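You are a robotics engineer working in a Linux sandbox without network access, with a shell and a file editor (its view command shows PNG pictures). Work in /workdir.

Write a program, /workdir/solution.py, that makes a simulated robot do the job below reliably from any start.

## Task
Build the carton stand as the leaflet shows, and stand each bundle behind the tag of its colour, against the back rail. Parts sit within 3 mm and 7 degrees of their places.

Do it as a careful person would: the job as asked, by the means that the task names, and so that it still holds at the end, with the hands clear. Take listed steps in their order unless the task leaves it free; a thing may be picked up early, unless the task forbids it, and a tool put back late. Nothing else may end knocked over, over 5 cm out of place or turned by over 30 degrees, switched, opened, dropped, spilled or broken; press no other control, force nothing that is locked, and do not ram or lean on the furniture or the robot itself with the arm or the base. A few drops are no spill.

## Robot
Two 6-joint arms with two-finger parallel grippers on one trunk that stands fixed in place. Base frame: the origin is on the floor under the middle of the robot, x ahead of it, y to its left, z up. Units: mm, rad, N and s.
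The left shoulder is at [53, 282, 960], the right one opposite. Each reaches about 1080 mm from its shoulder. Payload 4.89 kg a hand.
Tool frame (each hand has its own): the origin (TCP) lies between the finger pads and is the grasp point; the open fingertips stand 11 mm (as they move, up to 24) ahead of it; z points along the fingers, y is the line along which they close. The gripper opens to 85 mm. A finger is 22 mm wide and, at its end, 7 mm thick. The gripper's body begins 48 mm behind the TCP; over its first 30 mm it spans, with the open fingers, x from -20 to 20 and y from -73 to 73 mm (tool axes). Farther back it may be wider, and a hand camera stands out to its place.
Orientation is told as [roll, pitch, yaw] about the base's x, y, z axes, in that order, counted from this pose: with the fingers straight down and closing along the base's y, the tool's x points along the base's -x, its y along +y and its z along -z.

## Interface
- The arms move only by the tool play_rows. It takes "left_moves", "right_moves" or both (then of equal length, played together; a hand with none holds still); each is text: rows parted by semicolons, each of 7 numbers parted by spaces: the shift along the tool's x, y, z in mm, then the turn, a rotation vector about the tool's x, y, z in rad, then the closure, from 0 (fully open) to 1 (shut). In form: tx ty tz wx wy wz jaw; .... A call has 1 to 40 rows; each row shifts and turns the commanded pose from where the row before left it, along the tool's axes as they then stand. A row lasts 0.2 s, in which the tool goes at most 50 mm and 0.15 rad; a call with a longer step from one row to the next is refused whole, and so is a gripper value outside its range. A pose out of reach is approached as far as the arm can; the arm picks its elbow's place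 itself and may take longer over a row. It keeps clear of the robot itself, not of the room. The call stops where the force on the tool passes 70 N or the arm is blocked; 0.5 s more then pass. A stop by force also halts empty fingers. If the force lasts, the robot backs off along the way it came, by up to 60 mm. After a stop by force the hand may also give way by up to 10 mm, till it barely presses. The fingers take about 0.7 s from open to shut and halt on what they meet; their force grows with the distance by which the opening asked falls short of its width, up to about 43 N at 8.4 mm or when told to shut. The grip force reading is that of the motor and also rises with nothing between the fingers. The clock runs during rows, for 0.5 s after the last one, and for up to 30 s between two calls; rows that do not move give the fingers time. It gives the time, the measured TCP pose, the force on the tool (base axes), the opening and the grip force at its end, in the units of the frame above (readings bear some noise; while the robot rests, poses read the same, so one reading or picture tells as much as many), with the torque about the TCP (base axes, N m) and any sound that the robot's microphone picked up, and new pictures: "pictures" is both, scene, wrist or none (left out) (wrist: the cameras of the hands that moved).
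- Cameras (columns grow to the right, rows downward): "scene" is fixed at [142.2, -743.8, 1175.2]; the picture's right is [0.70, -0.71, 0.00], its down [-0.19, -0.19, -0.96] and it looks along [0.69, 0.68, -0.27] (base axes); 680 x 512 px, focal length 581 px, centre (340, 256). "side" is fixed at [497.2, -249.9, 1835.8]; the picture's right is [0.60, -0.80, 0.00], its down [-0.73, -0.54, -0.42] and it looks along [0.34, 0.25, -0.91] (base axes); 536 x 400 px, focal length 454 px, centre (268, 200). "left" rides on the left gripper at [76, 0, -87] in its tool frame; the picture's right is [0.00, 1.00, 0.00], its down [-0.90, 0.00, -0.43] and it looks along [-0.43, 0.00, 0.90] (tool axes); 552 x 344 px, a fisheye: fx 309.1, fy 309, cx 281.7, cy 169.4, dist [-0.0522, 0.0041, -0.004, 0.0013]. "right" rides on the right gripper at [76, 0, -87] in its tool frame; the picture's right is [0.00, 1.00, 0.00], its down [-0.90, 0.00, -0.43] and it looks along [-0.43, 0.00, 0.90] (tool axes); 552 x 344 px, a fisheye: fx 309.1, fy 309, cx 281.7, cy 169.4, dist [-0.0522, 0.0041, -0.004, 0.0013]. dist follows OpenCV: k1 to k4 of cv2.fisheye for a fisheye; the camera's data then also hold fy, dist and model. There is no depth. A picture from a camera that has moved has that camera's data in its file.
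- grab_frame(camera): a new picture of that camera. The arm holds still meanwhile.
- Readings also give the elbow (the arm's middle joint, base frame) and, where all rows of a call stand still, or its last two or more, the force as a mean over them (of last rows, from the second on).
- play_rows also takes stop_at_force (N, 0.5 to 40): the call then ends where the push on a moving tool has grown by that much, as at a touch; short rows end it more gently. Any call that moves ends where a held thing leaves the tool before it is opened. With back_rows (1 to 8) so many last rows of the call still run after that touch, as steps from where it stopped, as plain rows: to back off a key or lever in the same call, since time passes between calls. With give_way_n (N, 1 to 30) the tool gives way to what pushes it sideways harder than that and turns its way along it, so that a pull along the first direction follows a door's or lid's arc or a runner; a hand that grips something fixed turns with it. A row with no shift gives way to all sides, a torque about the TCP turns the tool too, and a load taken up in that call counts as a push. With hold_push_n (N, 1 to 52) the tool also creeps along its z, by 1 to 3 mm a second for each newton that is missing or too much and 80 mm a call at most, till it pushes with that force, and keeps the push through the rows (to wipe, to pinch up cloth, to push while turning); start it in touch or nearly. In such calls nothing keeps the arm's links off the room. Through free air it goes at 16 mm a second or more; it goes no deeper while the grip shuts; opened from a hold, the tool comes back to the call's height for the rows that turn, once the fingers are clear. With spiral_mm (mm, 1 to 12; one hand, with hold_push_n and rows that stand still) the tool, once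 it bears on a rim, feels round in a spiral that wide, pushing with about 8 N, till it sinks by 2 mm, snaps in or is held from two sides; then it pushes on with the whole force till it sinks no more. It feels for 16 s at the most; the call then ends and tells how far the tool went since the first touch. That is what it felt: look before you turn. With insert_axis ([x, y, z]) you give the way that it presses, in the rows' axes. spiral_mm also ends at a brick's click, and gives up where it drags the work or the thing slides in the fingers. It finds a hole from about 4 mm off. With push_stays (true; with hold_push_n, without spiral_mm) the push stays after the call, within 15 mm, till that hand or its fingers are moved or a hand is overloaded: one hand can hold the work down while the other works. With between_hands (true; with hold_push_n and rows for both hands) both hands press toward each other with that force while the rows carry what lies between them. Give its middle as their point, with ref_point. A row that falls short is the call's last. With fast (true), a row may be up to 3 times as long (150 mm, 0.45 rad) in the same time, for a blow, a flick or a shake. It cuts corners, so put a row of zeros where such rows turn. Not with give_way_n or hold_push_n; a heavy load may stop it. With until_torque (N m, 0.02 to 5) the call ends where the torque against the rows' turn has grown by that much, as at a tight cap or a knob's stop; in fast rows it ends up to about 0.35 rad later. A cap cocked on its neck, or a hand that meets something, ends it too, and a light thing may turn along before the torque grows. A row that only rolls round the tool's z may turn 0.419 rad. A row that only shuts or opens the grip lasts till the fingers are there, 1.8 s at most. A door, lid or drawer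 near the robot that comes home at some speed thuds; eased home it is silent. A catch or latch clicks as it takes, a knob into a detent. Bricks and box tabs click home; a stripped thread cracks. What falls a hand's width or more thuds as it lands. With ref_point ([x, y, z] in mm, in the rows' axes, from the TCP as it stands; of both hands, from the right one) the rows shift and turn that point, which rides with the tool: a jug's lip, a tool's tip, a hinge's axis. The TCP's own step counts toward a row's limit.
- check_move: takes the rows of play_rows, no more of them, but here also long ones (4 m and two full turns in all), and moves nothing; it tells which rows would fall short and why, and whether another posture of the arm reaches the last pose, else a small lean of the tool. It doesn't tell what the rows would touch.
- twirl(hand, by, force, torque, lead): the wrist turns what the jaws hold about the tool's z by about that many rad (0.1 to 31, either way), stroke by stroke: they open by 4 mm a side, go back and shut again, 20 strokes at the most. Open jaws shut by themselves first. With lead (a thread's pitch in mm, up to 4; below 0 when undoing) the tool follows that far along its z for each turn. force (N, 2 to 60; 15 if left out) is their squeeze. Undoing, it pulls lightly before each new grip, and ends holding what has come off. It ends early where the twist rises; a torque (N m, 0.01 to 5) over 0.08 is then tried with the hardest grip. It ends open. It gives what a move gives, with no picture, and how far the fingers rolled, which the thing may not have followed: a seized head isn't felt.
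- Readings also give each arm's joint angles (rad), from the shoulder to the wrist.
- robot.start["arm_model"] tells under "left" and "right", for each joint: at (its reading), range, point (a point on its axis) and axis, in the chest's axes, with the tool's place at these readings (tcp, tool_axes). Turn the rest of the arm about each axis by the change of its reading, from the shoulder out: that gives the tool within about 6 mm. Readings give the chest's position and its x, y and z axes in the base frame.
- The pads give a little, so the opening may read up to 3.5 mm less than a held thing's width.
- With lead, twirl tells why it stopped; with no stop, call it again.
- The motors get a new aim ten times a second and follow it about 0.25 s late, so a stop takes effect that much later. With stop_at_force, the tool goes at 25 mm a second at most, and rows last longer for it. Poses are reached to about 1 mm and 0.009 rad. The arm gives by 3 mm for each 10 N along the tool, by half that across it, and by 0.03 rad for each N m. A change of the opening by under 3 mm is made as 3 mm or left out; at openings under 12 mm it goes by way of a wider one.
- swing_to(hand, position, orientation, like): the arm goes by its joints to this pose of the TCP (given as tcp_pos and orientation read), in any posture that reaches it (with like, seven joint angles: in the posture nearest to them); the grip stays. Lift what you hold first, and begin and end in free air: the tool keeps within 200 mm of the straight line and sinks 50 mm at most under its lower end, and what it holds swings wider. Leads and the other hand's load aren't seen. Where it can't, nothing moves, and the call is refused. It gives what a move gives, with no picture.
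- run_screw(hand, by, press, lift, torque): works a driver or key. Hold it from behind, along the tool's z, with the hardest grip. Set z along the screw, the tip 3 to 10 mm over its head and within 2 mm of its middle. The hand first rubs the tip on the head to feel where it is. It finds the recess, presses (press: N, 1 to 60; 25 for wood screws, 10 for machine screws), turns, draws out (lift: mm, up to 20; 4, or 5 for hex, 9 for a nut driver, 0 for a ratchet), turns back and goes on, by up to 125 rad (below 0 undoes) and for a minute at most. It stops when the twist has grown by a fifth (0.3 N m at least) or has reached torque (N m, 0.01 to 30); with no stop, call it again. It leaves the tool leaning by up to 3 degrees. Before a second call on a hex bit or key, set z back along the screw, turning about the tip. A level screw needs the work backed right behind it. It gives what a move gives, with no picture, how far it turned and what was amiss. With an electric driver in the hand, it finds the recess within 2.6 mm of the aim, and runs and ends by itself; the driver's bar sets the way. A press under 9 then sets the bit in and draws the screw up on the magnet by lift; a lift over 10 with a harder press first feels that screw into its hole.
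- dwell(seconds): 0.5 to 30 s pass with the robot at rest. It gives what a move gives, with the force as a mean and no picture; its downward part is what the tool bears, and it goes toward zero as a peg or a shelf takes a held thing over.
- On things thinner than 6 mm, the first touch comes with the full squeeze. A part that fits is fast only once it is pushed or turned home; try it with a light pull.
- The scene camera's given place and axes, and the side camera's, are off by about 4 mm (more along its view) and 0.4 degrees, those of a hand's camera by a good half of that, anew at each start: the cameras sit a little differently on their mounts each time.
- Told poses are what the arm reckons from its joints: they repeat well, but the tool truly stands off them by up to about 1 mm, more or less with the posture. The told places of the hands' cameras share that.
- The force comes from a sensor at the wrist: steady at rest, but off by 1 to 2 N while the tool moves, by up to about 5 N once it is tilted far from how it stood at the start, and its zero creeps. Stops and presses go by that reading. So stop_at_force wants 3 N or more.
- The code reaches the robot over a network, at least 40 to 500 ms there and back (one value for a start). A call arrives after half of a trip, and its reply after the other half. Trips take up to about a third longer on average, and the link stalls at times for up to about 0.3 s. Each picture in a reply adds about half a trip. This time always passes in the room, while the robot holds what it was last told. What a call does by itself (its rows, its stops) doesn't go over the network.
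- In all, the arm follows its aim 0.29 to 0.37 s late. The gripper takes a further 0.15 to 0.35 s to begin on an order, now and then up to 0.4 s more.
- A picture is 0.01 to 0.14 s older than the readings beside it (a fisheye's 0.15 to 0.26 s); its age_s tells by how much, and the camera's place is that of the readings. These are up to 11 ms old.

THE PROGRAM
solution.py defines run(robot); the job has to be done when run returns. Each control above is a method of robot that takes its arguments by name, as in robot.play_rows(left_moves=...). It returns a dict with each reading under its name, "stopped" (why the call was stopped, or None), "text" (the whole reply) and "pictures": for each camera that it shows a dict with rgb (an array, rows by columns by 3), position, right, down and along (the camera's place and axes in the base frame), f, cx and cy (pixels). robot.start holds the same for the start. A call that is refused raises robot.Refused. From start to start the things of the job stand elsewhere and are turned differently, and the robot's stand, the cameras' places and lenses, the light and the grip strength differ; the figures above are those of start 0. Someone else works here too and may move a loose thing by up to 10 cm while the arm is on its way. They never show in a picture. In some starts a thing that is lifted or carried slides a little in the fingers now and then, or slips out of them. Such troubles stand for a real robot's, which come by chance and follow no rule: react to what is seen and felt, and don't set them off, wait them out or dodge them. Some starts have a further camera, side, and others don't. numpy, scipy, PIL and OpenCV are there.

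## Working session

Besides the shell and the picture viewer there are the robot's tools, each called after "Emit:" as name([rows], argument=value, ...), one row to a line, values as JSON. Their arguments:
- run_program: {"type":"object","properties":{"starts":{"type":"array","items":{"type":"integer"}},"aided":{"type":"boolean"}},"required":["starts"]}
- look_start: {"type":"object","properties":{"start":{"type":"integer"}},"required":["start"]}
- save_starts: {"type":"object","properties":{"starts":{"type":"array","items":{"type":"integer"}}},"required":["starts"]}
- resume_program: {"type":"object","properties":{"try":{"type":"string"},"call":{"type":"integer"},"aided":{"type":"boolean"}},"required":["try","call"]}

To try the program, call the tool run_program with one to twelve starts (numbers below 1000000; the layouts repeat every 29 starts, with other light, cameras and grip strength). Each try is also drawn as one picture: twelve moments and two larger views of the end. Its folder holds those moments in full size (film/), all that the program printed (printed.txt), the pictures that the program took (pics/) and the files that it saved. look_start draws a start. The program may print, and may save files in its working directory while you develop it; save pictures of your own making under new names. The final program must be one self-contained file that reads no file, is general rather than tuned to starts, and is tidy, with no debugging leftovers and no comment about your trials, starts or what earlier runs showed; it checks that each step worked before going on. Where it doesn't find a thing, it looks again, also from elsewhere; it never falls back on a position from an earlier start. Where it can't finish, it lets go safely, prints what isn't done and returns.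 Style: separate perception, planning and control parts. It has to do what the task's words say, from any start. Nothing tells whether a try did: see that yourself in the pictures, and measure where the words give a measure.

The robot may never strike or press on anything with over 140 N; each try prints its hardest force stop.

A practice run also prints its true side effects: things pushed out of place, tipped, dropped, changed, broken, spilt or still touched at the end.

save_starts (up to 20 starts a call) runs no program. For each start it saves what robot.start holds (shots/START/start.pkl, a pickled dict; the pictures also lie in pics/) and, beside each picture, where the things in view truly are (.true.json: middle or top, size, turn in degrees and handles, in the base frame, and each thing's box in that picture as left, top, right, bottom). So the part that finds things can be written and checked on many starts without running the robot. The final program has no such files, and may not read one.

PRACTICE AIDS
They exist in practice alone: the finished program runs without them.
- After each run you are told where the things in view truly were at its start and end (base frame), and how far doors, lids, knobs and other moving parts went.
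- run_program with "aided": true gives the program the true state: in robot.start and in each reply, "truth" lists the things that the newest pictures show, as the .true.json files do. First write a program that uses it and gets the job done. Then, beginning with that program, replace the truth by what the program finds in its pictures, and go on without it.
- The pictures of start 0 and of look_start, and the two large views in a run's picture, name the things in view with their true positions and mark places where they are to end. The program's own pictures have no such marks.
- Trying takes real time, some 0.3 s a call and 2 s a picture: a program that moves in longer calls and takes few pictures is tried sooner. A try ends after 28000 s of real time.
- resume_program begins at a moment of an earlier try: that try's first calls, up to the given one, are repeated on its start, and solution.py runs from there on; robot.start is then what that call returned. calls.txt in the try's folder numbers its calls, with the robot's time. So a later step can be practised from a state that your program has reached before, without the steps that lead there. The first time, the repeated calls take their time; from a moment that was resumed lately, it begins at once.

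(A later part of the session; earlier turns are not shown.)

```bash
cd /workdir; cat src/e_planning.py
```

```text
# ======================================================================================
# Planning
# ======================================================================================

REACH = 814.0  # the longest stretch that the arm is sent to
CLEAR, SNUG = 10.0, 1.5  # the room kept while travelling, and the least room on a straight way in or out
SLIDE, SAG = 4.0, 22.0  # by so much a load may have slid in the fingers unseen: to any side, and farther down
HANDS_APART, LINKS_APART = 12.0, 32.0  # the least room between the two grippers, and round the other arm's links
PAD_HALF = 11.0  # a grip's point lies this far from the pads' tips and sides
SKIM = 1.7  # the room between the fingertips and the level of a part's underside
SIGHT = turn(-13 * DEG * Y) @ Z  # the middle of what the camera sees past the fingers, in tool axes


def in_reach(hand, tool, spare=0.0):
    stand = posture(hand, tool)
    return 330 < stand.stretch < REACH - spare and stand.bend > 0.5 + spare / 100 and abs(stand.roll) < 3.0 - spare / 50


class Space:
    """The room that one arm has among the things that it must not touch, and beside the other arm."""

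    def __init__(self, hand, *solids, other_arm=Boxes()):
        self.hand, self.solids, self.other_arm = hand, Boxes.joined(solids), other_arm

    def rooms(self, tool, gap, load=Boxes()):
        if not in_reach(self.hand, tool):
            return np.full(2, -np.inf)
        body = Boxes.joined([body_boxes(self.hand, tool, gap), load.at(tool)])
        return np.array([body.distance_to(self.solids), body.distance_to(self.other_arm)])

    def room(self, tool, gap, load=Boxes()):
        return self.rooms(tool, gap, load).min()


def berth(hand, tool, gap, margin):
    """The room that the other arm leaves round this one."""
    return Boxes.joined([gripper_boxes(round(gap)).at(tool).grown(margin), arm_boxes(hand, tool).grown(LINKS_APART)])


def space_of(scene, arm):
    """The arm's space as things stand now."""
    other = scene.other(arm)
    return Space(arm.hand, scene.solids(without=[arm.held]), scene.fence, other_arm=berth(other.hand, other.tool, other.gap, CLEAR))


# ---- Paths ---------------------------------------------------------------------------

def rest_pose(scene, hand):
    return pose((440, SHOULDERS[hand][1], scene.level + TALLEST + 120), FINGERS_DOWN)


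def raised(hand, tool, height, axes=(1, 1, 0)):
    """The pose lifted to this height, and drawn in along these axes as far as the arm's reach asks."""
    tool = shifted(tool, max(0, height - tool[2, 3]) * Z)
    inward = unit((SHOULDERS[hand] - tool[:3, 3]) * axes)
    drawn = (shifted(tool, distance * inward) for distance in range(0, 200, 4))
    return next((at for at in drawn if posture(hand, at).stretch < REACH - 3), tool)


def unwound(hand, a, b):
    """Poses after a, up to b, between which the last joint keeps within its range."""
    first, last = posture(hand, a).roll, posture(hand, b).roll
    if max(abs(last - first), gap_between(a, b)[1]) < 2.6:
        return [b]
    middle = pose((a[:3, 3] + b[:3, 3]) / 2, frame(a[:3, 1], a[:3, 2] + b[:3, 2]))
    return [middle @ pose(rotation=turn(((first + last) / 2 - posture(hand, middle).roll) * Z)), b]


def passable(space, corners, gap, load, clear=CLEAR - 1, sag=0.0):
    """Whether the straight ways between the poses keep clear, also if the load sags; close to an end they may be as tight."""
    ends = [(tool[:3, 3], np.maximum(space.rooms(tool, gap, load), (-6, -40)) - 1) for tool in (corners[0], corners[-1])]
    samples = [(a, b, share) for a, b in zip(corners, corners[1:])
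               for share in np.linspace(0, 1, int(max(np.divide(gap_between(a, b), (10, 0.06)))) + 2)[1:]]
    for a, b, share in itertools.chain(*(samples[first::6] for first in (0, 3, 1, 4, 2, 5))):
        tool = between(a, b, share)
        needed = np.min([rooms + 0.1 * np.linalg.norm(tool[:3, 3] - end) for end, rooms in ends], 0)
        if (space.rooms(tool, gap, load) < np.minimum(needed, clear)).any():
            return False
        lowered = min(sag, *(np.linalg.norm(tool[:2, 3] - end[:2]) for end, _ in ends))
        if lowered > CLEAR / 2 and load.at(shifted(tool, -lowered * Z)).distance_to(space.solids) < 0:
            return False
    return True


def leading_through(hand, corners):
    return [corners[0]] + [tool for a, b in zip(corners, corners[1:]) for tool in unwound(hand, a, b)]


def plain_route(space, start, goal, gap, load):
    """The straight way, or the lowest clear way up, across and down, with less room if need be; or None."""
    ways = [[]]
    for rise, axes in itertools.product(range(20, 240, 15), ((1, 0, 0), (1, 1, 0), (0, 1, 0))):
        way = [raised(space.hand, end, min(start[2, 3], goal[2, 3]) + rise, axes) for end in (start, goal)]
        ways += [way] if not np.array_equal(way, ways[-1]) else []
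    rooms = [(CLEAR - 1, sag) for sag in ((SAG, SAG * 2 / 3, 0) if len(load.centres) else (0,))] + [(CLEAR / 2, 0)]
    for room, way in itertools.product(rooms, ways):
        corners = leading_through(space.hand, [start, *way, goal])
        if passable(space, corners, gap, load, *room):
            return corners
    return None


def winding_route(space, start, goal, gap, load):
    """Grows clear ways from both ends, mostly upward and toward the robot, until two meet; a load stays over the bench."""
    chance, front = np.random.default_rng(0), min(start[0, 3], goal[0, 3]) - 70 if len(load.centres) else 0
    trees = [[start]], [[goal]]
    for attempt in range(500):
        own, other = trees[attempt % 2], trees[1 - attempt % 2]
        way = own[chance.integers(len(own))]
        step = nudged(way[-1], chance.normal((-30, 0, 25, 0, 0, 0), (45, 45, 30, 0.12, 0.12, 0.2)) * chance.uniform(0.3, 1.5))
        if step[0, 3] < front or space.room(step, gap, load) < CLEAR or not passable(space, [way[-1], step], gap, load):
            continue
        own.append(way + [step])
        nearest = min(other, key=lambda way: np.linalg.norm((way[-1] - step)[:3, 3]))
        link = leading_through(space.hand, [step, nearest[-1]])
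        if passable(space, link, gap, load):
            corners = way + link + nearest[-2::-1]
            return corners[::-1] if attempt % 2 else corners
    return None


def in_the_way(scene, arm, tools):
    """Whether the other arm stands too close to any of these poses of the arm's tool."""
    return any(space_of(scene, arm).rooms(tool, FULL_GAP)[1] < CLEAR for tool in tools)


def route(scene, arm, goals, finder):
    """The corners of a clear way to the first of the goals that the finder gets to, or None."""
    space, load = space_of(scene, arm), arm.load().grown(SLIDE)
    for goal in goals:
        corners = space.room(goal, arm.gap, load) > 0 and finder(space, arm.tool, goal, arm.gap, load)
        if corners:
            return corners[1:]
    return None


def way_out(space, tool, direction, gap, least, load=None):
    """The tightest spot on the straight way out from the pose, and the pose at which all comes free."""
    tightest = np.inf
    for distance in range(0, 200, 10):
        at = shifted(tool, distance * direction)
        room = space.room(at, gap)
        tightest = min(tightest, room)
        if tightest < least:
            break
        if (distance >= 50 and room >= CLEAR) if load is None else space.room(at, gap, load) >= CLEAR:
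            return tightest, at
    return -np.inf, None


# ---- Grips ---------------------------------------------------------------------------

# The fingers come along down, close along axis and may reach as far as ahead past the point.
Site = namedtuple("Site", "point axis down width ahead cost")
GRIP_DEPTHS = {"tag": {9: 0}, "rail": {7: 0, -1: 8, -7: 20}, "bundle": {13: 0, 7: 1.5}}  # of the pads' middle, and their costs


def hoop_sites():
    """On the bar, best in its middle and from above, or else on a leg; square to the wire, which turns flat to the pads."""
    spots = [((x, 0, HOOP_BAR), X, -Z, (x / 15) ** 2) for x in (0, 15, -15)]
    spots += [((side * HOOP_HALF_SPAN, 0, z), Z, -side * X, 5 + abs(z - 56) / 16) for side in (1, -1) for z in (20, 40, 56)]
    for (point, wire, down, cost), quarter in itertools.product(spots, (-1, 0, 1)):
        rolling = turn(quarter * np.pi / 2 * wire)
        yield Site(np.array(point), rolling @ Y, rolling @ down, 6.0, np.inf, cost)
        if quarter:
            yield Site(np.array(point), rolling @ Y, rolling @ down, 6.0, WIRE_RADIUS - SKIM, cost + 4)


def block_sites(shape):
    """Across each side that is narrow enough, from each face; best across the narrowest, in the middle."""
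    half = shape.boxes.halves[0]
    for (closing, coming, along), side in itertools.product(itertools.permutations(range(3)), (1, -1)):
        axis, down, aside, width = np.eye(3)[closing], side * np.eye(3)[coming], np.eye(3)[along], 2 * half[closing]
        steps = int(max(half[along] - PAD_HALF, 0) / 13)
        for step, (depth, cost) in itertools.product(range(-steps, steps + 1), GRIP_DEPTHS[shape.kind].items()):
            depth = min(depth, half[coming])
            cost += (step / (2 if shape.kind == "bundle" else 4)) ** 2 + 3 * (half[closing] > half.min())
            if width < FULL_GAP - 20:
                yield Site(shape.middle + 13 * step * aside - (half[coming] - depth) * down, axis, down, width,
                           2 * half[coming] - depth - SKIM, cost + 3 * (down[2] > -1))


@lru_cache(maxsize=None)
def grips(shape):
    """Each site with the fingers at each slant, and the camera on either side of them."""
    found = []
    for site, slant in itertools.product(hoop_sites() if shape.wires else block_sites(shape), np.arange(-60, 61, 10) * DEG):
        pointing, skims = turn(slant * site.axis) @ site.down, site.ahead < 3
        too_deep = max(0, PAD_HALF * (np.cos(slant) + abs(np.sin(slant))) - site.ahead)
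        position = site.point - (fingertip(site.width) - PAD_HALF) * pointing - too_deep * site.down
        found += [Grip(inverse(pose(position, frame(side * site.axis, pointing))), site.width,
                       pose(site.point, frame(site.axis, site.down)), skims, site.cost + 8 * skims * abs(slant))
                  for side in (1, -1)]
    return found


def tool_for(grip, where):
    """The tool's pose when it has this grip on a part at this pose."""
    return where @ inverse(grip.in_hand)


# ---- Moving one part -----------------------------------------------------------------

# free is where the opened gripper is clear of the part, lifted where the held part is clear of all else.
Access = namedtuple("Access", "room opening free lifted")
Pick = namedtuple("Pick", "cost part hand grip access place")
Put = namedtuple("Put", "cost part hand grip access place drop_off")
Pass = namedtuple("Pass", "cost part hand grip access meeting release")

EASY = 10.0  # the cost of a plan that is not worth bettering
SLANTED_WAYS = [unit(np.array([np.cos(heading), np.sin(heading), rise]))
                for rise in (1.0, 0.25) for heading in np.arange(8) * np.pi / 4]


def approach(space, body, tool, width, least):
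    """The roomiest opening and straight way with which the empty gripper gets round the body, or None."""
    beside, best = Space(space.hand, space.solids, body, other_arm=space.other_arm), None
    for margin, direction in itertools.product((9, 5.5, 3.5, 2.5), (-tool[:3, 2], Z)):
        if best is None or margin > best.room + 0.3:
            room, free = way_out(beside, tool, direction, width + 2 * margin, least)
            if free is not None and (best is None or room > best.room):
                best = Access(room, width + 2 * margin, free, tool)
    return best


def leaning_drop_offs(part, place):
    """Where the rail or a tag may be let go, each with a cost, if no arm can hold it upright in its place.

    It leans, entered only as far as its play allows; let go, it slides home.
    """
    axes = {"rail": (Y,), "tag": (X, Y)}.get(part.kind, ())
    for lean, side, axis in itertools.product((4, 6, 8, 10, 12, 14), (1, -1), axes):
        entered = min(8.0, 0.8 / np.tan(lean * DEG)) * Z
        leaning = pose(entered / 2, turn(side * lean * DEG * axis)) @ pose(-entered / 2)
        yield shifted(place, ENTRY_DEPTH[part.kind] * Z - entered) @ leaning, lean


def resting_poses(scene, part, lying):
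    """Poses in which the part could be laid down on the base or the board, the same side up as in this one; roomiest first."""
    shape, base, rated = part.shape, scene.base, []
    lying = pose(rotation=resting(shape, lying, 0)[:3, :3]) @ pose(-shape.middle)
    round_base = Boxes.joined([scene.solids(without=[part, base]), base.boxes().only(slice(1, None))])
    round_board = scene.solids(without=[part])
    for x, y, heading in itertools.product(*(np.arange(*ends, 20) for ends in scene.spread.T), np.arange(0, 360, 30) * DEG):
        where = pose((x, y, 0), turn(heading * Z)) @ lying
        corners = shape.boxes.at(where).corners().reshape(-1, 3)
        if (np.clip(corners[:, :2], *scene.spread) == corners[:, :2]).all():
            on_base = abs(apply(inverse(base.pose), corners)[:, :2]).max() < BASE_HALF
            where[2, 3] += scene.level + on_base * BASE_THICKNESS - corners[:, 2].min()
            room = shape.boxes.at(where).distance_to(round_base if on_base else round_board, enough=70)
            rated += [(np.hypot(x - base.pose[0, 3], y) / 10 + 30 * (not on_base) - room, where)] if room > CLEAR else []
    return [where for _, where in sorted(rated, key=lambda pair: pair[0])]


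class Mover:
    """Plans the next move of one part, as things stand."""

    def __init__(self, scene, part):
        self.scene, self.part, self.holder, self.places = scene, part, scene.holder_of(part), free_places(scene, part)
        self.upright = [(place, place, n // 2 / 4) for n, place in enumerate(self.places)]
        self.aslant = [(place, *drop_off) for place in self.places for drop_off in leaning_drop_offs(part, place)]
        parked = [berth(hand, rest_pose(scene, hand), FULL_GAP, 2 * CLEAR) for hand in HANDS]
        self.spaces = {hand: Space(hand, scene.solids(without=[part]), scene.fence, other_arm=other)
                       for hand, other in zip(HANDS, parked[::-1])}
        self.neighbours = Boxes.joined(other.boxes() for other in scene.located() if other not in (part, scene.base))

    def strain(self, hand, tool):
        """A cost for how awkward a pose is for the arm."""
        if tool[2, 2] > -0.35 or not in_reach(hand, tool, spare=0 if self.holder else 4):
            return np.inf
        stand = posture(hand, tool)
        return (4 * (1 + tool[2, 2]) + max(0, stand.stretch - 780) / 30 + (stand.roll / np.pi) ** 2
                + self.scene.aversion(hand, tool))

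    def holds(self, where):
        """The (cost, hand, grip) that reach the part at this pose, cheapest first."""
        options = ((grip.cost + self.strain(hand, tool_for(grip, where)), hand, grip)
                   for grip in grips(self.part.shape) for hand in HANDS)
        return sorted((option for option in options if option[0] < np.inf), key=lambda option: option[0])

    def snags(self, body, shift):
        """Whether the part would catch on another as it is shifted."""
        gaps = [body.at(pose(share * shift)).distance_to(self.neighbours)
                for share in np.linspace(0, 1, int(np.linalg.norm(shift) / 3) + 2)]
        return min(gaps) < min(gaps[0], 0) - 2.5

    def access(self, hand, grip, where, ways=(Z,), leaving=False):
        """How the gripper gets to and from the part at this pose, empty and holding it, or None.

        Empty fingers that are only leaving may brush what stands beside them.
        """
        space, tool, boxes = self.spaces[hand], tool_for(grip, where), self.part.shape.boxes
        least = -SNUG if self.holder and hand == self.holder.hand else -0.5 if grip.skims else SNUG
        for way in ways if space.room(tool, grip.width) >= least else ():
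            room, lifted = way_out(space, tool, way, grip.width, least, boxes.at(grip.in_hand).grown(SLIDE))
            if lifted is not None and not self.snags(boxes.at(where), (lifted - tool)[:3, 3]):
                empty = approach(space, boxes.at(where), tool, grip.width, min(least, 0) if leaving else least)
                return empty and empty._replace(room=min(room, empty.room), lifted=lifted)
        return None

    def pick(self, cost, hand, grip, place):
        sunk = self.part.seat is not None or holder_at(self.scene, self.part, self.part.pose)
        access = self.access(hand, grip, self.part.pose, [Z] if sunk else [Z, *SLANTED_WAYS])
        return access and Pick(cost + 12 / max(access.room, 1), self.part, hand, grip, access, place)

    def put(self, cost, hand, grip, place, drop_off):
        where = self.scene.base.pose @ drop_off
        if self.part.shape.boxes.at(where).distance_to(self.neighbours) < -2.5:
            return None
        access = self.access(hand, grip, where, leaving=True)
        return access and Put(cost + 12 / max(access.room, 1), self.part, hand, grip, access, place, drop_off)

    def direct(self, drop_offs):
        """The best Pick, or Put for a part in hand, by which one hand takes it to a (place, drop-off, cost); or None."""
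        base, options, plans = self.scene.base.pose, [], []
        holds = [(0, self.holder.hand, self.holder.grip)] if self.holder else self.holds(self.part.pose)
        for place, drop_off, extra in drop_offs:
            extra += gap_between(self.part.pose, base @ place)[1]
            options += [(cost + extra + self.strain(hand, tool_for(grip, base @ drop_off)), hand, grip, place, drop_off)
                        for cost, hand, grip in holds]
        for cost, hand, grip, place, drop_off in sorted(options, key=lambda option: option[0]):
            if cost == np.inf or len(plans) >= 12 or any(cost + 2.5 > plan.cost for plan in plans):
                break
            if self.holder or self.spaces[hand].room(tool_for(grip, self.part.pose), grip.width) > -SNUG:
                plan = self.put(cost, hand, grip, place, drop_off)
                plan = self.pick(plan.cost, hand, grip, place) if plan and not self.holder else plan
                plans += [plan] if plan else []
        return min(plans, key=lambda plan: plan.cost, default=None)

    def to_first_place(self):
        return self.direct(self.upright[:2])

    def to_other_place(self):
        return self.direct(self.upright[2:])

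    def leaning(self):
        return self.direct(self.aslant)

    @cached_property
    def givers(self):
        """The best Picks of each hand, whatever may follow; for a part in hand, the grip as it is."""
        if self.holder:
            return [Pick(0, self.part, self.holder.hand, self.holder.grip, None, None)]
        holds = self.holds(self.part.pose)
        return sorted((pick for hand in HANDS for pick in itertools.islice(
            filter(None, (self.pick(*hold, self.places[0]) for hold in holds if hold[1] == hand)), 50)), key=lambda pick: pick.cost)

    @cached_property
    def takers(self):
        """The best Puts of each hand, each with another grip, however the part may get into that grip."""
        puts = {hand: {} for hand in HANDS}
        for drop_offs in (self.upright, self.aslant):
            options = [(cost + extra, hand, grip, place, drop_off) for place, drop_off, extra in drop_offs
                       for cost, hand, grip in self.holds(self.scene.base.pose @ drop_off)]
            for cost, hand, grip, place, drop_off in sorted(options, key=lambda option: option[0]):
                if len(puts[hand]) < 40 and id(grip) not in puts[hand]:
                    put = self.put(cost, hand, grip, place, drop_off)
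                    puts[hand].update({id(grip): put} if put else {})
            if any(puts.values()):
                break
        return [put for own in puts.values() for put in own.values()]

    def meeting(self, giver, taker):
        """The Pass between the hands and grips of these two plans, low over the base's near side; or None."""
        scene, boxes, pair = self.scene, self.part.shape.boxes, (giver, taker)
        tools = [inverse(each.grip.in_hand) for each in pair]
        grippers = [gripper_boxes(round(each.grip.width + 11)).at(tool) for each, tool in zip(pair, tools)]
        if tools[0][:3, 2] @ tools[1][:3, 2] < -0.55 or grippers[0].distance_to(grippers[1]) < HANDS_APART + SNUG:
            return None
        leftward = np.subtract(*(apply(tool, -WRIST_TO_TCP * Z) for tool in tools)) * (1 if giver.hand == "left" else -1)
        level = FINGERS_DOWN @ frame(leftward, tools[0][:3, 2] + tools[1][:3, 2]).T
        options = []
        for back, height, yaw, pitch in itertools.product((50, 95, 140), (110, 160, 230), (0, 25, -25), (0, 20)):
            spot = (scene.base.pose[0, 3] - back, scene.base.pose[1, 3] / 2, scene.level + height)
            where = pose(spot, turn(yaw * DEG * Z) @ turn(-pitch * DEG * Y) @ level) @ pose(-self.part.shape.middle)
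            options.append(((back + height) / 40 + sum(self.strain(each.hand, where @ tool) for each, tool in zip(pair, tools)), where))
        for cost, where in sorted(options, key=lambda option: option[0]):
            if cost == np.inf or self.spaces[giver.hand].room(where @ tools[0], giver.grip.width, boxes.at(giver.grip.in_hand)) < 2 * CLEAR:
                continue
            ways = []
            for each, other in (pair, pair[::-1]):
                beside = berth(other.hand, tool_for(other.grip, where), other.grip.width, HANDS_APART / 2)
                space = Space(each.hand, self.spaces[each.hand].solids, other_arm=beside)
                ways.append(approach(space, boxes.at(where), tool_for(each.grip, where), each.grip.width, 5))
            if all(ways):
                return Pass(cost, self.part, taker.hand, taker.grip, ways[1], where, ways[0])
        return None

    def by_both_hands(self):
        """The Pick, or the Pass for a part in hand, by which it gets to a place through both hands; or None."""
        pairs = [(giver, taker) for giver in self.givers for taker in self.takers if giver.hand != taker.hand]
        for giver, taker in sorted(pairs, key=lambda pair: pair[0].cost + pair[1].cost):
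            plan = self.meeting(giver, taker)
            if plan:
                return plan if self.holder else giver._replace(place=taker.place)
        return None

    def aside(self):
        """The Pick, or Put for a part in hand, by which it is laid down in the open, best where one hand can finish; or None."""
        def gets_at(plan, where):
            return self.strain(plan.hand, tool_for(plan.grip, where)) < SHUNNED and self.access(plan.hand, plan.grip, where)

        plans = []
        for where in resting_poses(self.scene, self.part, self.part.picked_at if self.holder else self.part.pose)[:120]:
            giver, spot = next((giver for giver in self.givers if gets_at(giver, where)), None), inverse(self.scene.base.pose) @ where
            if giver:
                plans.append(self.put(0, giver.hand, giver.grip, spot, spot) if self.holder else giver)
                if any(gets_at(taker, where) for taker in self.takers):
                    return plans[-1]
        return plans[0] if plans else None

    def back(self):
        """The Put that returns the part in hand to where it was taken from, or None."""
        origin = self.holder and inverse(self.scene.base.pose) @ self.part.picked_at
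        return self.holder and self.direct([(origin, origin, 0)])


def free_places(scene, part):
    """The places left for the part: first the one that it was meant for, or else the farthest from it and the robot."""
    taken = [other.seat for other in scene.seated() if other.kind == part.kind and other is not part]
    places = [place for place in part.places if all(abs((place - seat)[1, 3]) > 20 for seat in taken)]
    if part.goal is None:
        return sorted(places, key=lambda place: -sum(gap_between(scene.base.pose @ place, end)[0] for end in (part.pose, pose())))
    return sorted(places, key=lambda place: round(abs((place - part.goal)[1, 3])))


def parts_due(scene):
    """The part in hand, or else the parts that the leaflet's next step still lacks."""
    held = [arm.held for arm in scene.arms.values() if arm.held]
    nearest_first = sorted(scene.hoops, key=lambda hoop: gap_between(hoop.pose, scene.base.pose)[0])
    for step in (held, nearest_first, [scene.rail], scene.tags, scene.bundles):
        due = [part for part in step if not part.in_place()]
        if due:
            return due
    return []


def next_move(scene, due):
    """A move for one of these parts by the simplest means that there is, first for those that were handled; or None."""
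    movers = [Mover(scene, part) for part in due]
    groups = [[mover] for mover in movers if mover.part.picked_at is not None]
    groups.append([mover for mover in movers if mover.part.picked_at is None])
    means = (Mover.to_first_place, Mover.to_other_place, Mover.leaning, Mover.by_both_hands, Mover.aside, Mover.back)
    for group, plan_for in itertools.product(groups, means):
        plans = []
        for plan in filter(None, map(plan_for, group)):
            plans.append(plan)
            if plan.cost < EASY:
                break
        if plans:
            return min(plans, key=lambda plan: plan.cost)
    return None


# ---- Viewpoints ----------------------------------------------------------------------

def viewpoints(hand, target, distances):
    turns = itertools.product(range(-180, 180, 30), range(-45, 61, 15), (-30, 0, 30))
    for (yaw, pitch, lean), distance in itertools.product(turns, distances):
        rotation = turn(yaw * DEG * Z) @ turn(-pitch * DEG * Y) @ turn(lean * DEG * X) @ FINGERS_DOWN
        tool = pose(target - rotation @ (CAMERA_ON_TOOL[:3, 3] + distance * SIGHT), rotation)
        if tool[2, 2] < -0.45 and in_reach(hand, tool, spare=10):
            yield tool


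def best_viewpoints(scene, space, arm, candidates, badness):
    """The few best of the tool's poses by their badness and the way there, best first."""
    def travel(tool):
        rolled = posture(arm.hand, tool).roll - posture(arm.hand, arm.tool).roll
        return np.linalg.norm((tool - arm.tool)[:3, 3]) / 400 + np.linalg.norm((tool - arm.tool)[:3, 2]) + abs(rolled) / 3

    rated = []
    for cost, tool in sorted(((travel(tool), tool) for tool in candidates), key=lambda pair: pair[0]):
        if len(rated) >= 8 and cost + 0.6 > min(total for total, _ in rated):
            break
        if space.room(tool, arm.gap) >= 2 * CLEAR:
            rated.append((cost + badness(tool) + scene.aversion(arm.hand, tool), tool))
    return [tool for _, tool in sorted(rated, key=lambda pair: pair[0])[:8]]


def knowledge(arm, tool, shape, where, blockers):
    """What a picture from this pose of the tool would tell of the shape's pose, as a normal matrix."""
    hiding = Boxes.joined([blockers, body_boxes(arm.hand, tool, arm.gap, with_camera=False)])
    rows = lever(outline(arm.lens, tool @ CAMERA_ON_TOOL, shape, where, hiding), pose(where[:3, 3]))
    return rows.T @ rows


def doubt(normal, leeway):
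    """How far off, in mm, a pose would be that is known this well."""
    variances = np.diag(np.linalg.inv(normal + np.diag(leeway ** -2.0)))
    return np.sqrt(variances @ [1, 1, 1, 40 ** 2, 40 ** 2, 40 ** 2])


def watching_poses(scene, watcher, part, passing):
    """Poses from which the free hand sees both the base and the part, best first.

    They leave the other hand room to go through the passing poses.
    """
    worker, base = scene.other(watcher), scene.base
    swept = [berth(worker.hand, tool, worker.gap, CLEAR) for tool in (worker.tool, *passing)]
    space = Space(watcher.hand, scene.solids(), scene.fence, *swept)
    before_part = Boxes.joined([scene.solids(without=[part]), worker.boxes()])
    before_base = Boxes.joined([scene.solids(without=[base]), worker.boxes()])
    own = knowledge(worker, worker.tool, part.shape, part.pose, scene.solids(without=[part]))

    def badness(tool):
        of_part = knowledge(watcher, tool, part.shape, part.pose, before_part)
        of_base = knowledge(watcher, tool, base.shape, base.pose, before_base)
        return 4 * doubt(own + of_part, FREE) + doubt(of_part, FREE) + 4 * doubt(of_base, RESTING)

    target = apply(part.pose, part.shape.middle / 2)
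    return best_viewpoints(scene, space, watcher, [watcher.tool, *viewpoints(watcher.hand, target, (200, 260, 330))], badness)
```

```bash
cd /workdir; cat src/f_control.py src/g_job.py
```

```text
# ======================================================================================
# Control
# ======================================================================================

ROWS_PER_CALL = 40
BRISK, CARRYING, CAREFUL, CREEPING = 40.0, 30.0, 5.0, 2.0  # mm a row
SWING = 0.12  # rad a row
PAD_GIVE = 3.5  # the opening may read this much less than the width of what is held


class Trouble(Exception):
    """A step did not go as planned."""


def glide(a, b, stride):
    """One pose for each row on the straight way from a to b; fast ways begin and end gently."""
    distance, angle = gap_between(a, b)
    rows = max(distance / stride, angle / min(SWING, stride / 150))
    steps = np.ones(int(rows) + 1)
    if stride > CAREFUL and rows > 0.3:
        steps = np.r_[0.3, 0.7, np.ones(max(0, int(np.ceil(rows - 2)))), 0.7, 0.3]
    return [between(a, b, share) for share in np.cumsum(steps) / steps.sum()]


class Driver:
    """Plays motions on the robot and keeps the arms' state up to date from its replies."""

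    def __init__(self, robot, scene):
        self.robot, self.scene, self.arms = robot, scene, scene.arms
        self.read(robot.start)
        self.aims = {hand: arm.tool for hand, arm in self.arms.items()}  # the poses that the arms were last told
        self.jaws = {hand: float(np.clip(1 - arm.gap / FULL_GAP, 0, 1)) for hand, arm in self.arms.items()}

    def read(self, reply):
        for hand, arm in self.arms.items():
            rotation = Rotation.from_euler("xyz", reply[f"{hand}_orientation"]).as_matrix() @ FINGERS_DOWN
            arm.tool, arm.gap = pose(reply[f"{hand}_tcp_pos"], rotation), reply[f"{hand}_finger_gap"]
            arm.force = np.array(reply[f"{hand}_contact_force"])
            if arm.held:
                arm.held.pose = arm.tool @ arm.grip.in_hand

    def look(self, arm):
        picture = self.robot.grab_frame(camera=arm.hand)["pictures"][arm.hand]
        view = View(picture, arm, self.scene)
        arm.lens = view.lens
        return view

    def play(self, arm, poses, **options):
        """Plays one call that leads through the poses; gives the reply."""
        rows = []
        for a, b in zip([self.aims[arm.hand], *poses], poses):
            step = inverse(a) @ b
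            rows.append(" ".join(f"{n:.5f}" for n in (*step[:3, 3], *rotvec_of(step[:3, :3]), self.jaws[arm.hand])))
        try:
            reply = self.robot.play_rows(**{f"{arm.hand}_moves": ";".join(rows)}, **options)
        except self.robot.Refused as refusal:
            raise Trouble(f"a move of the {arm.hand} arm was refused: {refusal}") from refusal
        passed = [arm.tool, *poses]
        self.read(reply)
        self.aims[arm.hand] = arm.tool if reply["stopped"] else poses[-1]
        for each in self.arms.values():
            self.check_hold(each, passed if each is arm else [each.tool])
        return reply

    @staticmethod
    def check_hold(arm, passed):
        """Takes the part as lost if the fingers have closed on nothing; it fell a few rows before the arm stopped."""
        part = arm.held
        if part and arm.gap < arm.grip.width - PAD_GIVE:
            last = np.argmin([gap_between(tool, arm.tool)[0] for tool in passed])
            part.pose, arm.held = passed[max(0, last - 4)] @ arm.grip.in_hand, None
            part.lose()
            raise Trouble(f"the {part.name} slipped out of the {arm.hand} hand")

    def move(self, arm, legs, guard=None):
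        """Goes straight to each (pose, stride) in turn; gives why the arm stopped short, or None.

        With a guard, in N, it stops at a touch of that force.
        """
        poses = [self.aims[arm.hand]]
        for corner, stride in legs:
            poses += glide(poses[-1], corner, stride)
        poses = [*poses[1:], poses[-1]]
        for first in range(0, len(poses), ROWS_PER_CALL):
            options = {"stop_at_force": guard} if guard else {}
            stopped = self.play(arm, poses[first:first + ROWS_PER_CALL], **options)["stopped"]
            if stopped:
                return stopped
        return None

    def travel(self, arm, corners):
        """Moves through free air and trues the told pose by where the arm came to rest; gives why it stopped short."""
        stopped = self.move(arm, [(corner, CARRYING if arm.held else BRISK) for corner in corners])
        distance, angle = gap_between(self.aims[arm.hand], arm.tool)
        self.aims[arm.hand] = between(self.aims[arm.hand], arm.tool, 1.0 if distance > 2 or angle > 0.015 else 0.4)
        return stopped

    def set_gap(self, arm, gap):
        self.jaws[arm.hand] = float(np.clip(1 - gap / FULL_GAP, 0, 1))
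        self.play(arm, [self.aims[arm.hand]] * 3)

    def feel_for_hole(self, arm):
        """Presses the held part down and feels round until it sinks in."""
        down = arm.tool[:3, :3].T @ -Z
        self.play(arm, [self.aims[arm.hand]] * 3, hold_push_n=10, spiral_mm=4, insert_axis=down.tolist())
        self.aims[arm.hand] = arm.tool


# ======================================================================================
# The job
# ======================================================================================

BENCH_LEVELS = (760, 720, 800, 680, 840)  # the heights at which the board is looked for
BENCH_SPOTS = ((850, 0), (850, -300), (850, 300), (650, 0), (650, -400), (650, 400))
# Looks of the left hand, mirrored for the right: ahead and aside of a spot, and the hand's yaw and pitch.
CALIBRATION_LOOKS = ((0, 0, 0, 15), (0, 0, 90, 0), (0, 0, 0, 45), (0, 0, -90, 0), (0, 0, 150, -30))
SURVEY_LOOKS = (((-60, 40, 0, 15), (-30, 280, 0, 15), (-110, 280, 0, 30)),
                ((-130, 100, 30, 0), (-20, 240, 90, 0), (-60, 420, 0, 15)),
                ((40, 60, 0, 30), (-200, 200, 0, 0), (20, 400, -30, 30)))
CLOSE_LOOKS = (((0, 0, 0, 30), (0, 0, -90, 15)),
               ((60, 60, 0, 15), (-60, 60, -60, 30)),
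               ((0, 0, 90, 0), (-100, 0, 0, 0)))
HAUNTS = ((-30, 0, 0), (-30, 360, 0), (-30, -360, 0))  # from the base: where a part is looked for that is not where it fell
SQUEEZE = 5.0  # mm by which the opening asked falls short of a wide part: a moderate grip
CAGE = 12.5  # an opening that lets a hoop settle but not tip over in its holes
MOST_MOVES = 12  # for one part
PATIENCE = 7  # so many fresh attempts may pass with no further part in its place


class Job:
    def __init__(self, robot):
        self.scene = Scene()
        self.driver = Driver(robot, self.scene)
        self.calibrated = False
        self.haunts = itertools.cycle(HAUNTS)

    # ---- Getting about ----

    def way_for(self, arm, goals):
        """A way to the first of the goals that the arm can get to; the other arm makes room if need be."""
        scene, other = self.scene, self.scene.other(arm)
        corners = route(scene, arm, goals, plain_route)
        if corners is None and not other.held and scene.level is not None:
            self.park(other)
            corners = route(scene, arm, goals, plain_route)
        return corners or route(scene, arm, goals[:2], winding_route)

    def travel(self, arm, *goals, slack=8):
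        """Takes the arm to within slack of one of the goals; it goes on where it stopped because its load slid."""
        why = "it has no clear way"
        for _ in range(4):
            corners = self.way_for(arm, goals)
            if corners is None:
                break
            stopped = self.driver.travel(arm, corners)
            if not stopped and close(arm.tool, corners[-1], slack, slack * DEG / 2):
                return
            why, goals = stopped or "it fell short", [corners[-1]]
            if "left the tool" not in why:
                break
        for goal in goals[:2]:
            self.scene.shun(arm.hand, goal)
        raise Trouble(f"the {arm.hand} arm did not get there: {why}")

    def park(self, arm):
        goals = [rest_pose(self.scene, arm.hand)]
        corners = route(self.scene, arm, goals, plain_route) or route(self.scene, arm, goals, winding_route)
        if corners:
            self.driver.travel(arm, corners)

    def rise(self, arm):
        """Lifts the hand over the height of the tallest part."""
        heights = self.scene.level + TALLEST + np.array([50, 80, 110])
        if arm.tool[2, 3] < heights[0] - 10:
            self.travel(arm, *(raised(arm.hand, arm.tool, height) for height in heights), rest_pose(self.scene, arm.hand), slack=25)

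    # ---- Looking ----

    def glance(self, arm, target, distance, yaw=0, pitch=15):
        """A view of the target from about this distance, with the hand turned about so."""
        scene = self.scene
        wanted = turn(yaw * DEG * Z) @ turn(-pitch * DEG * Y) @ FINGERS_DOWN
        candidates = viewpoints(arm.hand, np.asarray(target, float), (distance, 1.2 * distance))
        space = space_of(scene, arm) if scene.other(arm).held else Space(arm.hand, scene.solids(), scene.fence)
        poses = best_viewpoints(scene, space, arm, candidates, lambda tool: 4 * np.linalg.norm(rotvec_of(tool[:3, :3] @ wanted.T)))
        if poses:
            self.travel(arm, *poses, slack=25)
        return self.driver.look(arm)

    def look_round(self, spot, looks):
        """The views of these looks round a spot of the bench, by each hand that is free."""
        views, centre = [], np.r_[spot[:2], self.scene.base.pose[2, 3]]
        for arm in sorted(self.scene.arms.values(), key=lambda arm: np.linalg.norm(arm.tool[:3, 3] - centre)):
            side = 1 if arm.hand == "left" else -1
            for ahead, aside, yaw, pitch in () if arm.held else looks:
                views.append(self.glance(arm, centre + [ahead, side * aside, 0], 290, side * yaw, pitch))
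        return views

    def look_both(self):
        return [self.driver.look(arm) for arm in self.scene.arms.values()]

    def find_base(self):
        scene, views = self.scene, []
        lowest = min(arm.tool[2, 3] for arm in scene.arms.values())
        scene.fence = Boxes.spanning((0, 2000, -2000, 2000, 0, lowest - 45), (950, 2000, -2000, 2000, 0, 2000))
        for x, y in BENCH_SPOTS:
            views.append(self.glance(scene.arms["left" if y > 0 else "right"], (x, y, BENCH_LEVELS[0]), 400))
            if locate_base(scene, views, BENCH_LEVELS, (500, 1100, -600, 600)):
                scene.fence_in(unsure=True)
                return
        raise Trouble("the base was not found")

    def true_cameras(self):
        self.find_base()
        self.calibrated = calibrate(self.scene, self.look_round(self.scene.base.middle(), CALIBRATION_LOOKS))
        if not self.calibrated:
            raise Trouble("the views of the base did not agree")

    def survey(self):
        """Looks the bench over: checks what is known, and looks again from elsewhere while a part is missing."""
        scene, views = self.scene, []
        for arm in scene.arms.values():
            self.rise(arm)
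        try:
            for looks, close_looks in zip(SURVEY_LOOKS, CLOSE_LOOKS):
                scene.fence_in(unsure=True)
                fresh = self.look_round(scene.base.middle(), looks)
                if not review(scene, fresh):
                    continue
                for spot in [part.lost_at for part in scene.missing() if part.lost_at is not None][:1]:
                    fresh += self.look_round(spot, close_looks)
                views += fresh
                take_stock(scene, views)
                if not scene.missing():
                    scene.taken_stock = True
                    return
            haunt = scene.base.middle() + next(self.haunts)
            for part in scene.missing():
                part.lost_at = haunt
            raise Trouble(f"not found: {', '.join(part.name for part in scene.missing() or [scene.base])}")
        finally:
            scene.fence_in()

    def watch(self, part, watcher, passing):
        """Places the free hand where it sees the base and the part."""
        poses = watching_poses(self.scene, watcher, part, passing)
        if not poses:
            self.park(watcher)
        elif poses[0] is not watcher.tool:
            self.travel(watcher, *poses, slack=25)

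    def measure_in_hand(self, arm):
        """Finds how the held part truly lies in the hand, against the stand as both cameras see it."""
        scene, part, views = self.scene, arm.held, self.look_both()
        seen = fit_by_stand(scene, part, views, guesses_in_hand(scene, arm, views))
        if seen is None:
            scene.shun(scene.other(arm).hand, scene.other(arm).tool)
            raise Trouble(f"the {part.name} was not seen in the hand, over the stand")
        part.pose, arm.grip = seen, arm.grip._replace(in_hand=inverse(arm.tool) @ seen)

    # ---- Moving one part ----

    def grasp(self, arm, part, grip, opening, free):
        """Goes in from the free pose and closes the fingers on the part; backs out if they do not get hold of it."""
        driver, tool = self.driver, tool_for(grip, part.pose)
        if grip.skims:
            way_in, down = unit((tool - free)[:3, 3]), (part.pose @ grip.site)[:3, 2]
            driver.move(arm, [(free, CREEPING), (shifted(tool, -5 * way_in), CAREFUL), (tool, CREEPING / 2),
                              (shifted(tool, 5 * down), CREEPING / 2)], guard=4)
        else:
            driver.move(arm, [(free, CREEPING), (tool, CAREFUL)], guard=6)
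        if close(arm.tool, tool, 6.5 if grip.skims else 3, 3 * DEG):
            driver.set_gap(arm, grip.width - SQUEEZE if grip.width > 30 else 0)
            if -PAD_GIVE < arm.gap - grip.width < 2:
                return
        self.release(arm, opening, (free - tool)[:3, 3])
        self.scene.shun(arm.hand, tool)
        raise Trouble(f"the fingers did not get hold of the {part.name}")

    def release(self, arm, opening, way_out):
        arm.held = None
        self.driver.set_gap(arm, opening)
        self.driver.move(arm, [(shifted(self.driver.aims[arm.hand], way_out), 2 * CAREFUL)])

    def pick(self, plan):
        """Takes the part up, unless it has moved since the plan was made."""
        scene, driver, part, access = self.scene, self.driver, plan.part, plan.access
        arm, planned = scene.arms[plan.hand], part.pose
        if in_the_way(scene, arm, (access.free, tool_for(plan.grip, planned), access.lifted)):
            self.park(scene.other(arm))
        self.travel(arm, access.free)
        driver.set_gap(arm, access.opening)
        if part.seat is None:
            track(scene, part, [driver.look(arm)])
        if part.pose is None:
            raise Trouble(f"the {part.name} is no longer where it was")
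        if not close(planned, part.pose, 4, 4 * DEG):
            return
        correction, tool = part.pose @ inverse(planned), tool_for(plan.grip, part.pose)
        self.grasp(arm, part, plan.grip, access.opening, correction @ access.free)
        arm.held, arm.grip = part, plan.grip
        part.picked_at, part.seat, part.goal = part.pose, None, plan.place
        stopped = driver.move(arm, [(correction @ access.lifted, CAREFUL)], guard=15)
        if stopped and "left the tool" in stopped:
            stopped = driver.move(arm, [(correction @ access.lifted, CAREFUL)], guard=15)
        if stopped:
            driver.move(arm, [(tool, CAREFUL)], guard=8)
            self.release(arm, access.opening, (correction @ access.free - tool)[:3, 3])
            scene.shun(arm.hand, tool)
            raise Trouble(f"the {part.name} did not come free: {stopped}")

    def hand_over(self, plan):
        """Passes the held part to the other hand, unless it is seen to lie otherwise than planned."""
        part, taker = plan.part, self.scene.arms[plan.hand]
        giver = self.scene.other(taker)
        offering = tool_for(giver.grip, plan.meeting)
        self.travel(giver, offering)
        self.travel(taker, plan.access.free)
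        self.driver.set_gap(taker, plan.access.opening)
        self.measure_in_hand(giver)
        if not close(plan.meeting, part.pose, 4, 5 * DEG):
            return
        self.grasp(taker, part, plan.grip, plan.access.opening, part.pose @ inverse(plan.meeting) @ plan.access.free)
        taker.held, taker.grip = part, plan.grip
        self.release(giver, plan.release.opening, (plan.release.free - offering)[:3, 3])

    def lower(self, arm, plan, feeling):
        """Lowers the held part straight into its place; tells whether it got far enough to settle there."""
        driver, base = self.driver, self.scene.base
        goal = tool_for(arm.grip, base.pose @ plan.drop_off)
        height, upright = (arm.tool - goal)[2, 3], plan.drop_off is plan.place
        allowed = max(2.5, upright * ENTRY_DEPTH[plan.part.kind] / 2)
        if plan.part.kind == "bundle":
            short = -4 * base.pose[:3, 0]
            if driver.move(arm, [(shifted(goal, short + height * Z), CREEPING), (shifted(goal, short + 2 * Z), CAREFUL)], guard=5):
                return False
            driver.move(arm, [(shifted(goal, 2 * Z - short / 8), CREEPING / 2)], guard=4)
            driver.move(arm, [(shifted(driver.aims[arm.hand], -3.5 * Z), CREEPING / 2)], guard=5)
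        else:
            driver.move(arm, [(shifted(goal, (height - 5) * Z), CREEPING)], guard=8)
            driver.move(arm, [(shifted(goal, -2.0 * upright * Z), CREEPING)], guard=6)
            if feeling and (arm.tool - goal)[2, 3] > allowed:
                driver.feel_for_hole(arm)
        return (arm.tool - goal)[2, 3] < allowed

    def put(self, plan):
        """Carries the held part over its place and sets it in, unless it is seen to lie otherwise than planned."""
        scene, driver, part, access = self.scene, self.driver, plan.part, plan.access
        arm, base = scene.arms[plan.hand], scene.base
        put_down = tool_for(plan.grip, base.pose @ plan.drop_off)
        over = inverse(base.pose) @ access.lifted @ plan.grip.in_hand
        self.travel(arm, access.lifted)
        self.watch(part, scene.other(arm), (put_down, access.free))
        for attempt in range(4):
            self.measure_in_hand(arm)
            if not close(put_down, tool_for(arm.grip, base.pose @ plan.drop_off), 6, 4 * DEG):
                return
            if self.lower(arm, plan, feeling=attempt > 0):
                break
            driver.move(arm, [(tool_for(arm.grip, base.pose @ over), CAREFUL)])
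        else:
            scene.shun(arm.hand, put_down)
            raise Trouble(f"the {part.name} did not go in")
        if part.kind == "hoop" and arm.grip.width < CAGE:
            driver.set_gap(arm, CAGE)
        self.release(arm, access.opening, (access.free - put_down)[:3, 3])
        seen = fit_by_stand(scene, part, self.look_both(), guesses_in_place(scene, part, plan.place))
        if seen is None:
            part.lose()
            raise Trouble(f"the {part.name} was not seen in its place")
        note(scene, part, seen)
        if not part.in_place():
            scene.shun(arm.hand, put_down)

    # ---- The leaflet's steps ----

    def advance(self):
        """Makes the moves that the leaflet's steps ask for, in their order; tells whether there were any."""
        moves = []
        while due := parts_due(self.scene):
            plan = next_move(self.scene, due)
            if plan is None or moves.count(plan.part) == MOST_MOVES:
                raise Trouble(f"no hand gets the {(plan.part if plan else due[0]).name} to its place")
            moves.append(plan.part)
            {Pick: self.pick, Pass: self.hand_over, Put: self.put}[type(plan)](plan)
        return bool(moves)

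    def build(self):
        """Works until a look over the whole bench shows all in place; after any trouble it looks first."""
        most_placed, attempts = 0, 0
        while attempts < PATIENCE:
            try:
                if not self.calibrated:
                    self.true_cameras()
                self.survey()
                if not self.advance():
                    return True
            except Trouble as trouble:
                print(f"Looking again: {trouble}.")
            placed = sum(part.in_place() for part in self.scene.seated())
            most_placed, attempts = (placed, 0) if placed > most_placed else (most_placed, attempts + 1)
        return False

    def set_down(self, arm):
        """Lets go of the held part where it was taken from, or failing that on whatever is under it."""
        plan = Mover(self.scene, arm.held).back()
        with suppress(Trouble):
            if plan:
                self.put(plan)
        if arm.held:
            self.driver.move(arm, [(shifted(arm.tool, (self.scene.level - arm.tool[2, 3]) * Z), CAREFUL)], guard=5)
            self.release(arm, arm.grip.width + 10, 60 * Z)

    def withdraw(self):
        for arm in self.scene.arms.values():
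            with suppress(Trouble):
                if arm.held:
                    self.set_down(arm)
        for arm in self.scene.arms.values() if self.scene.level else ():
            with suppress(Trouble):
                self.park(arm)


def run(robot):
    job = Job(robot)
    done = job.build()
    job.withdraw()
    undone = [part.name for part in job.scene.parts[1:] if not part.in_place()]
    if done:
        print("The stand is built, and each bundle stands behind its tag against the back rail.")
    else:
        print(f"Not done: {', '.join(undone) or 'the last look over the stand'}.")
```

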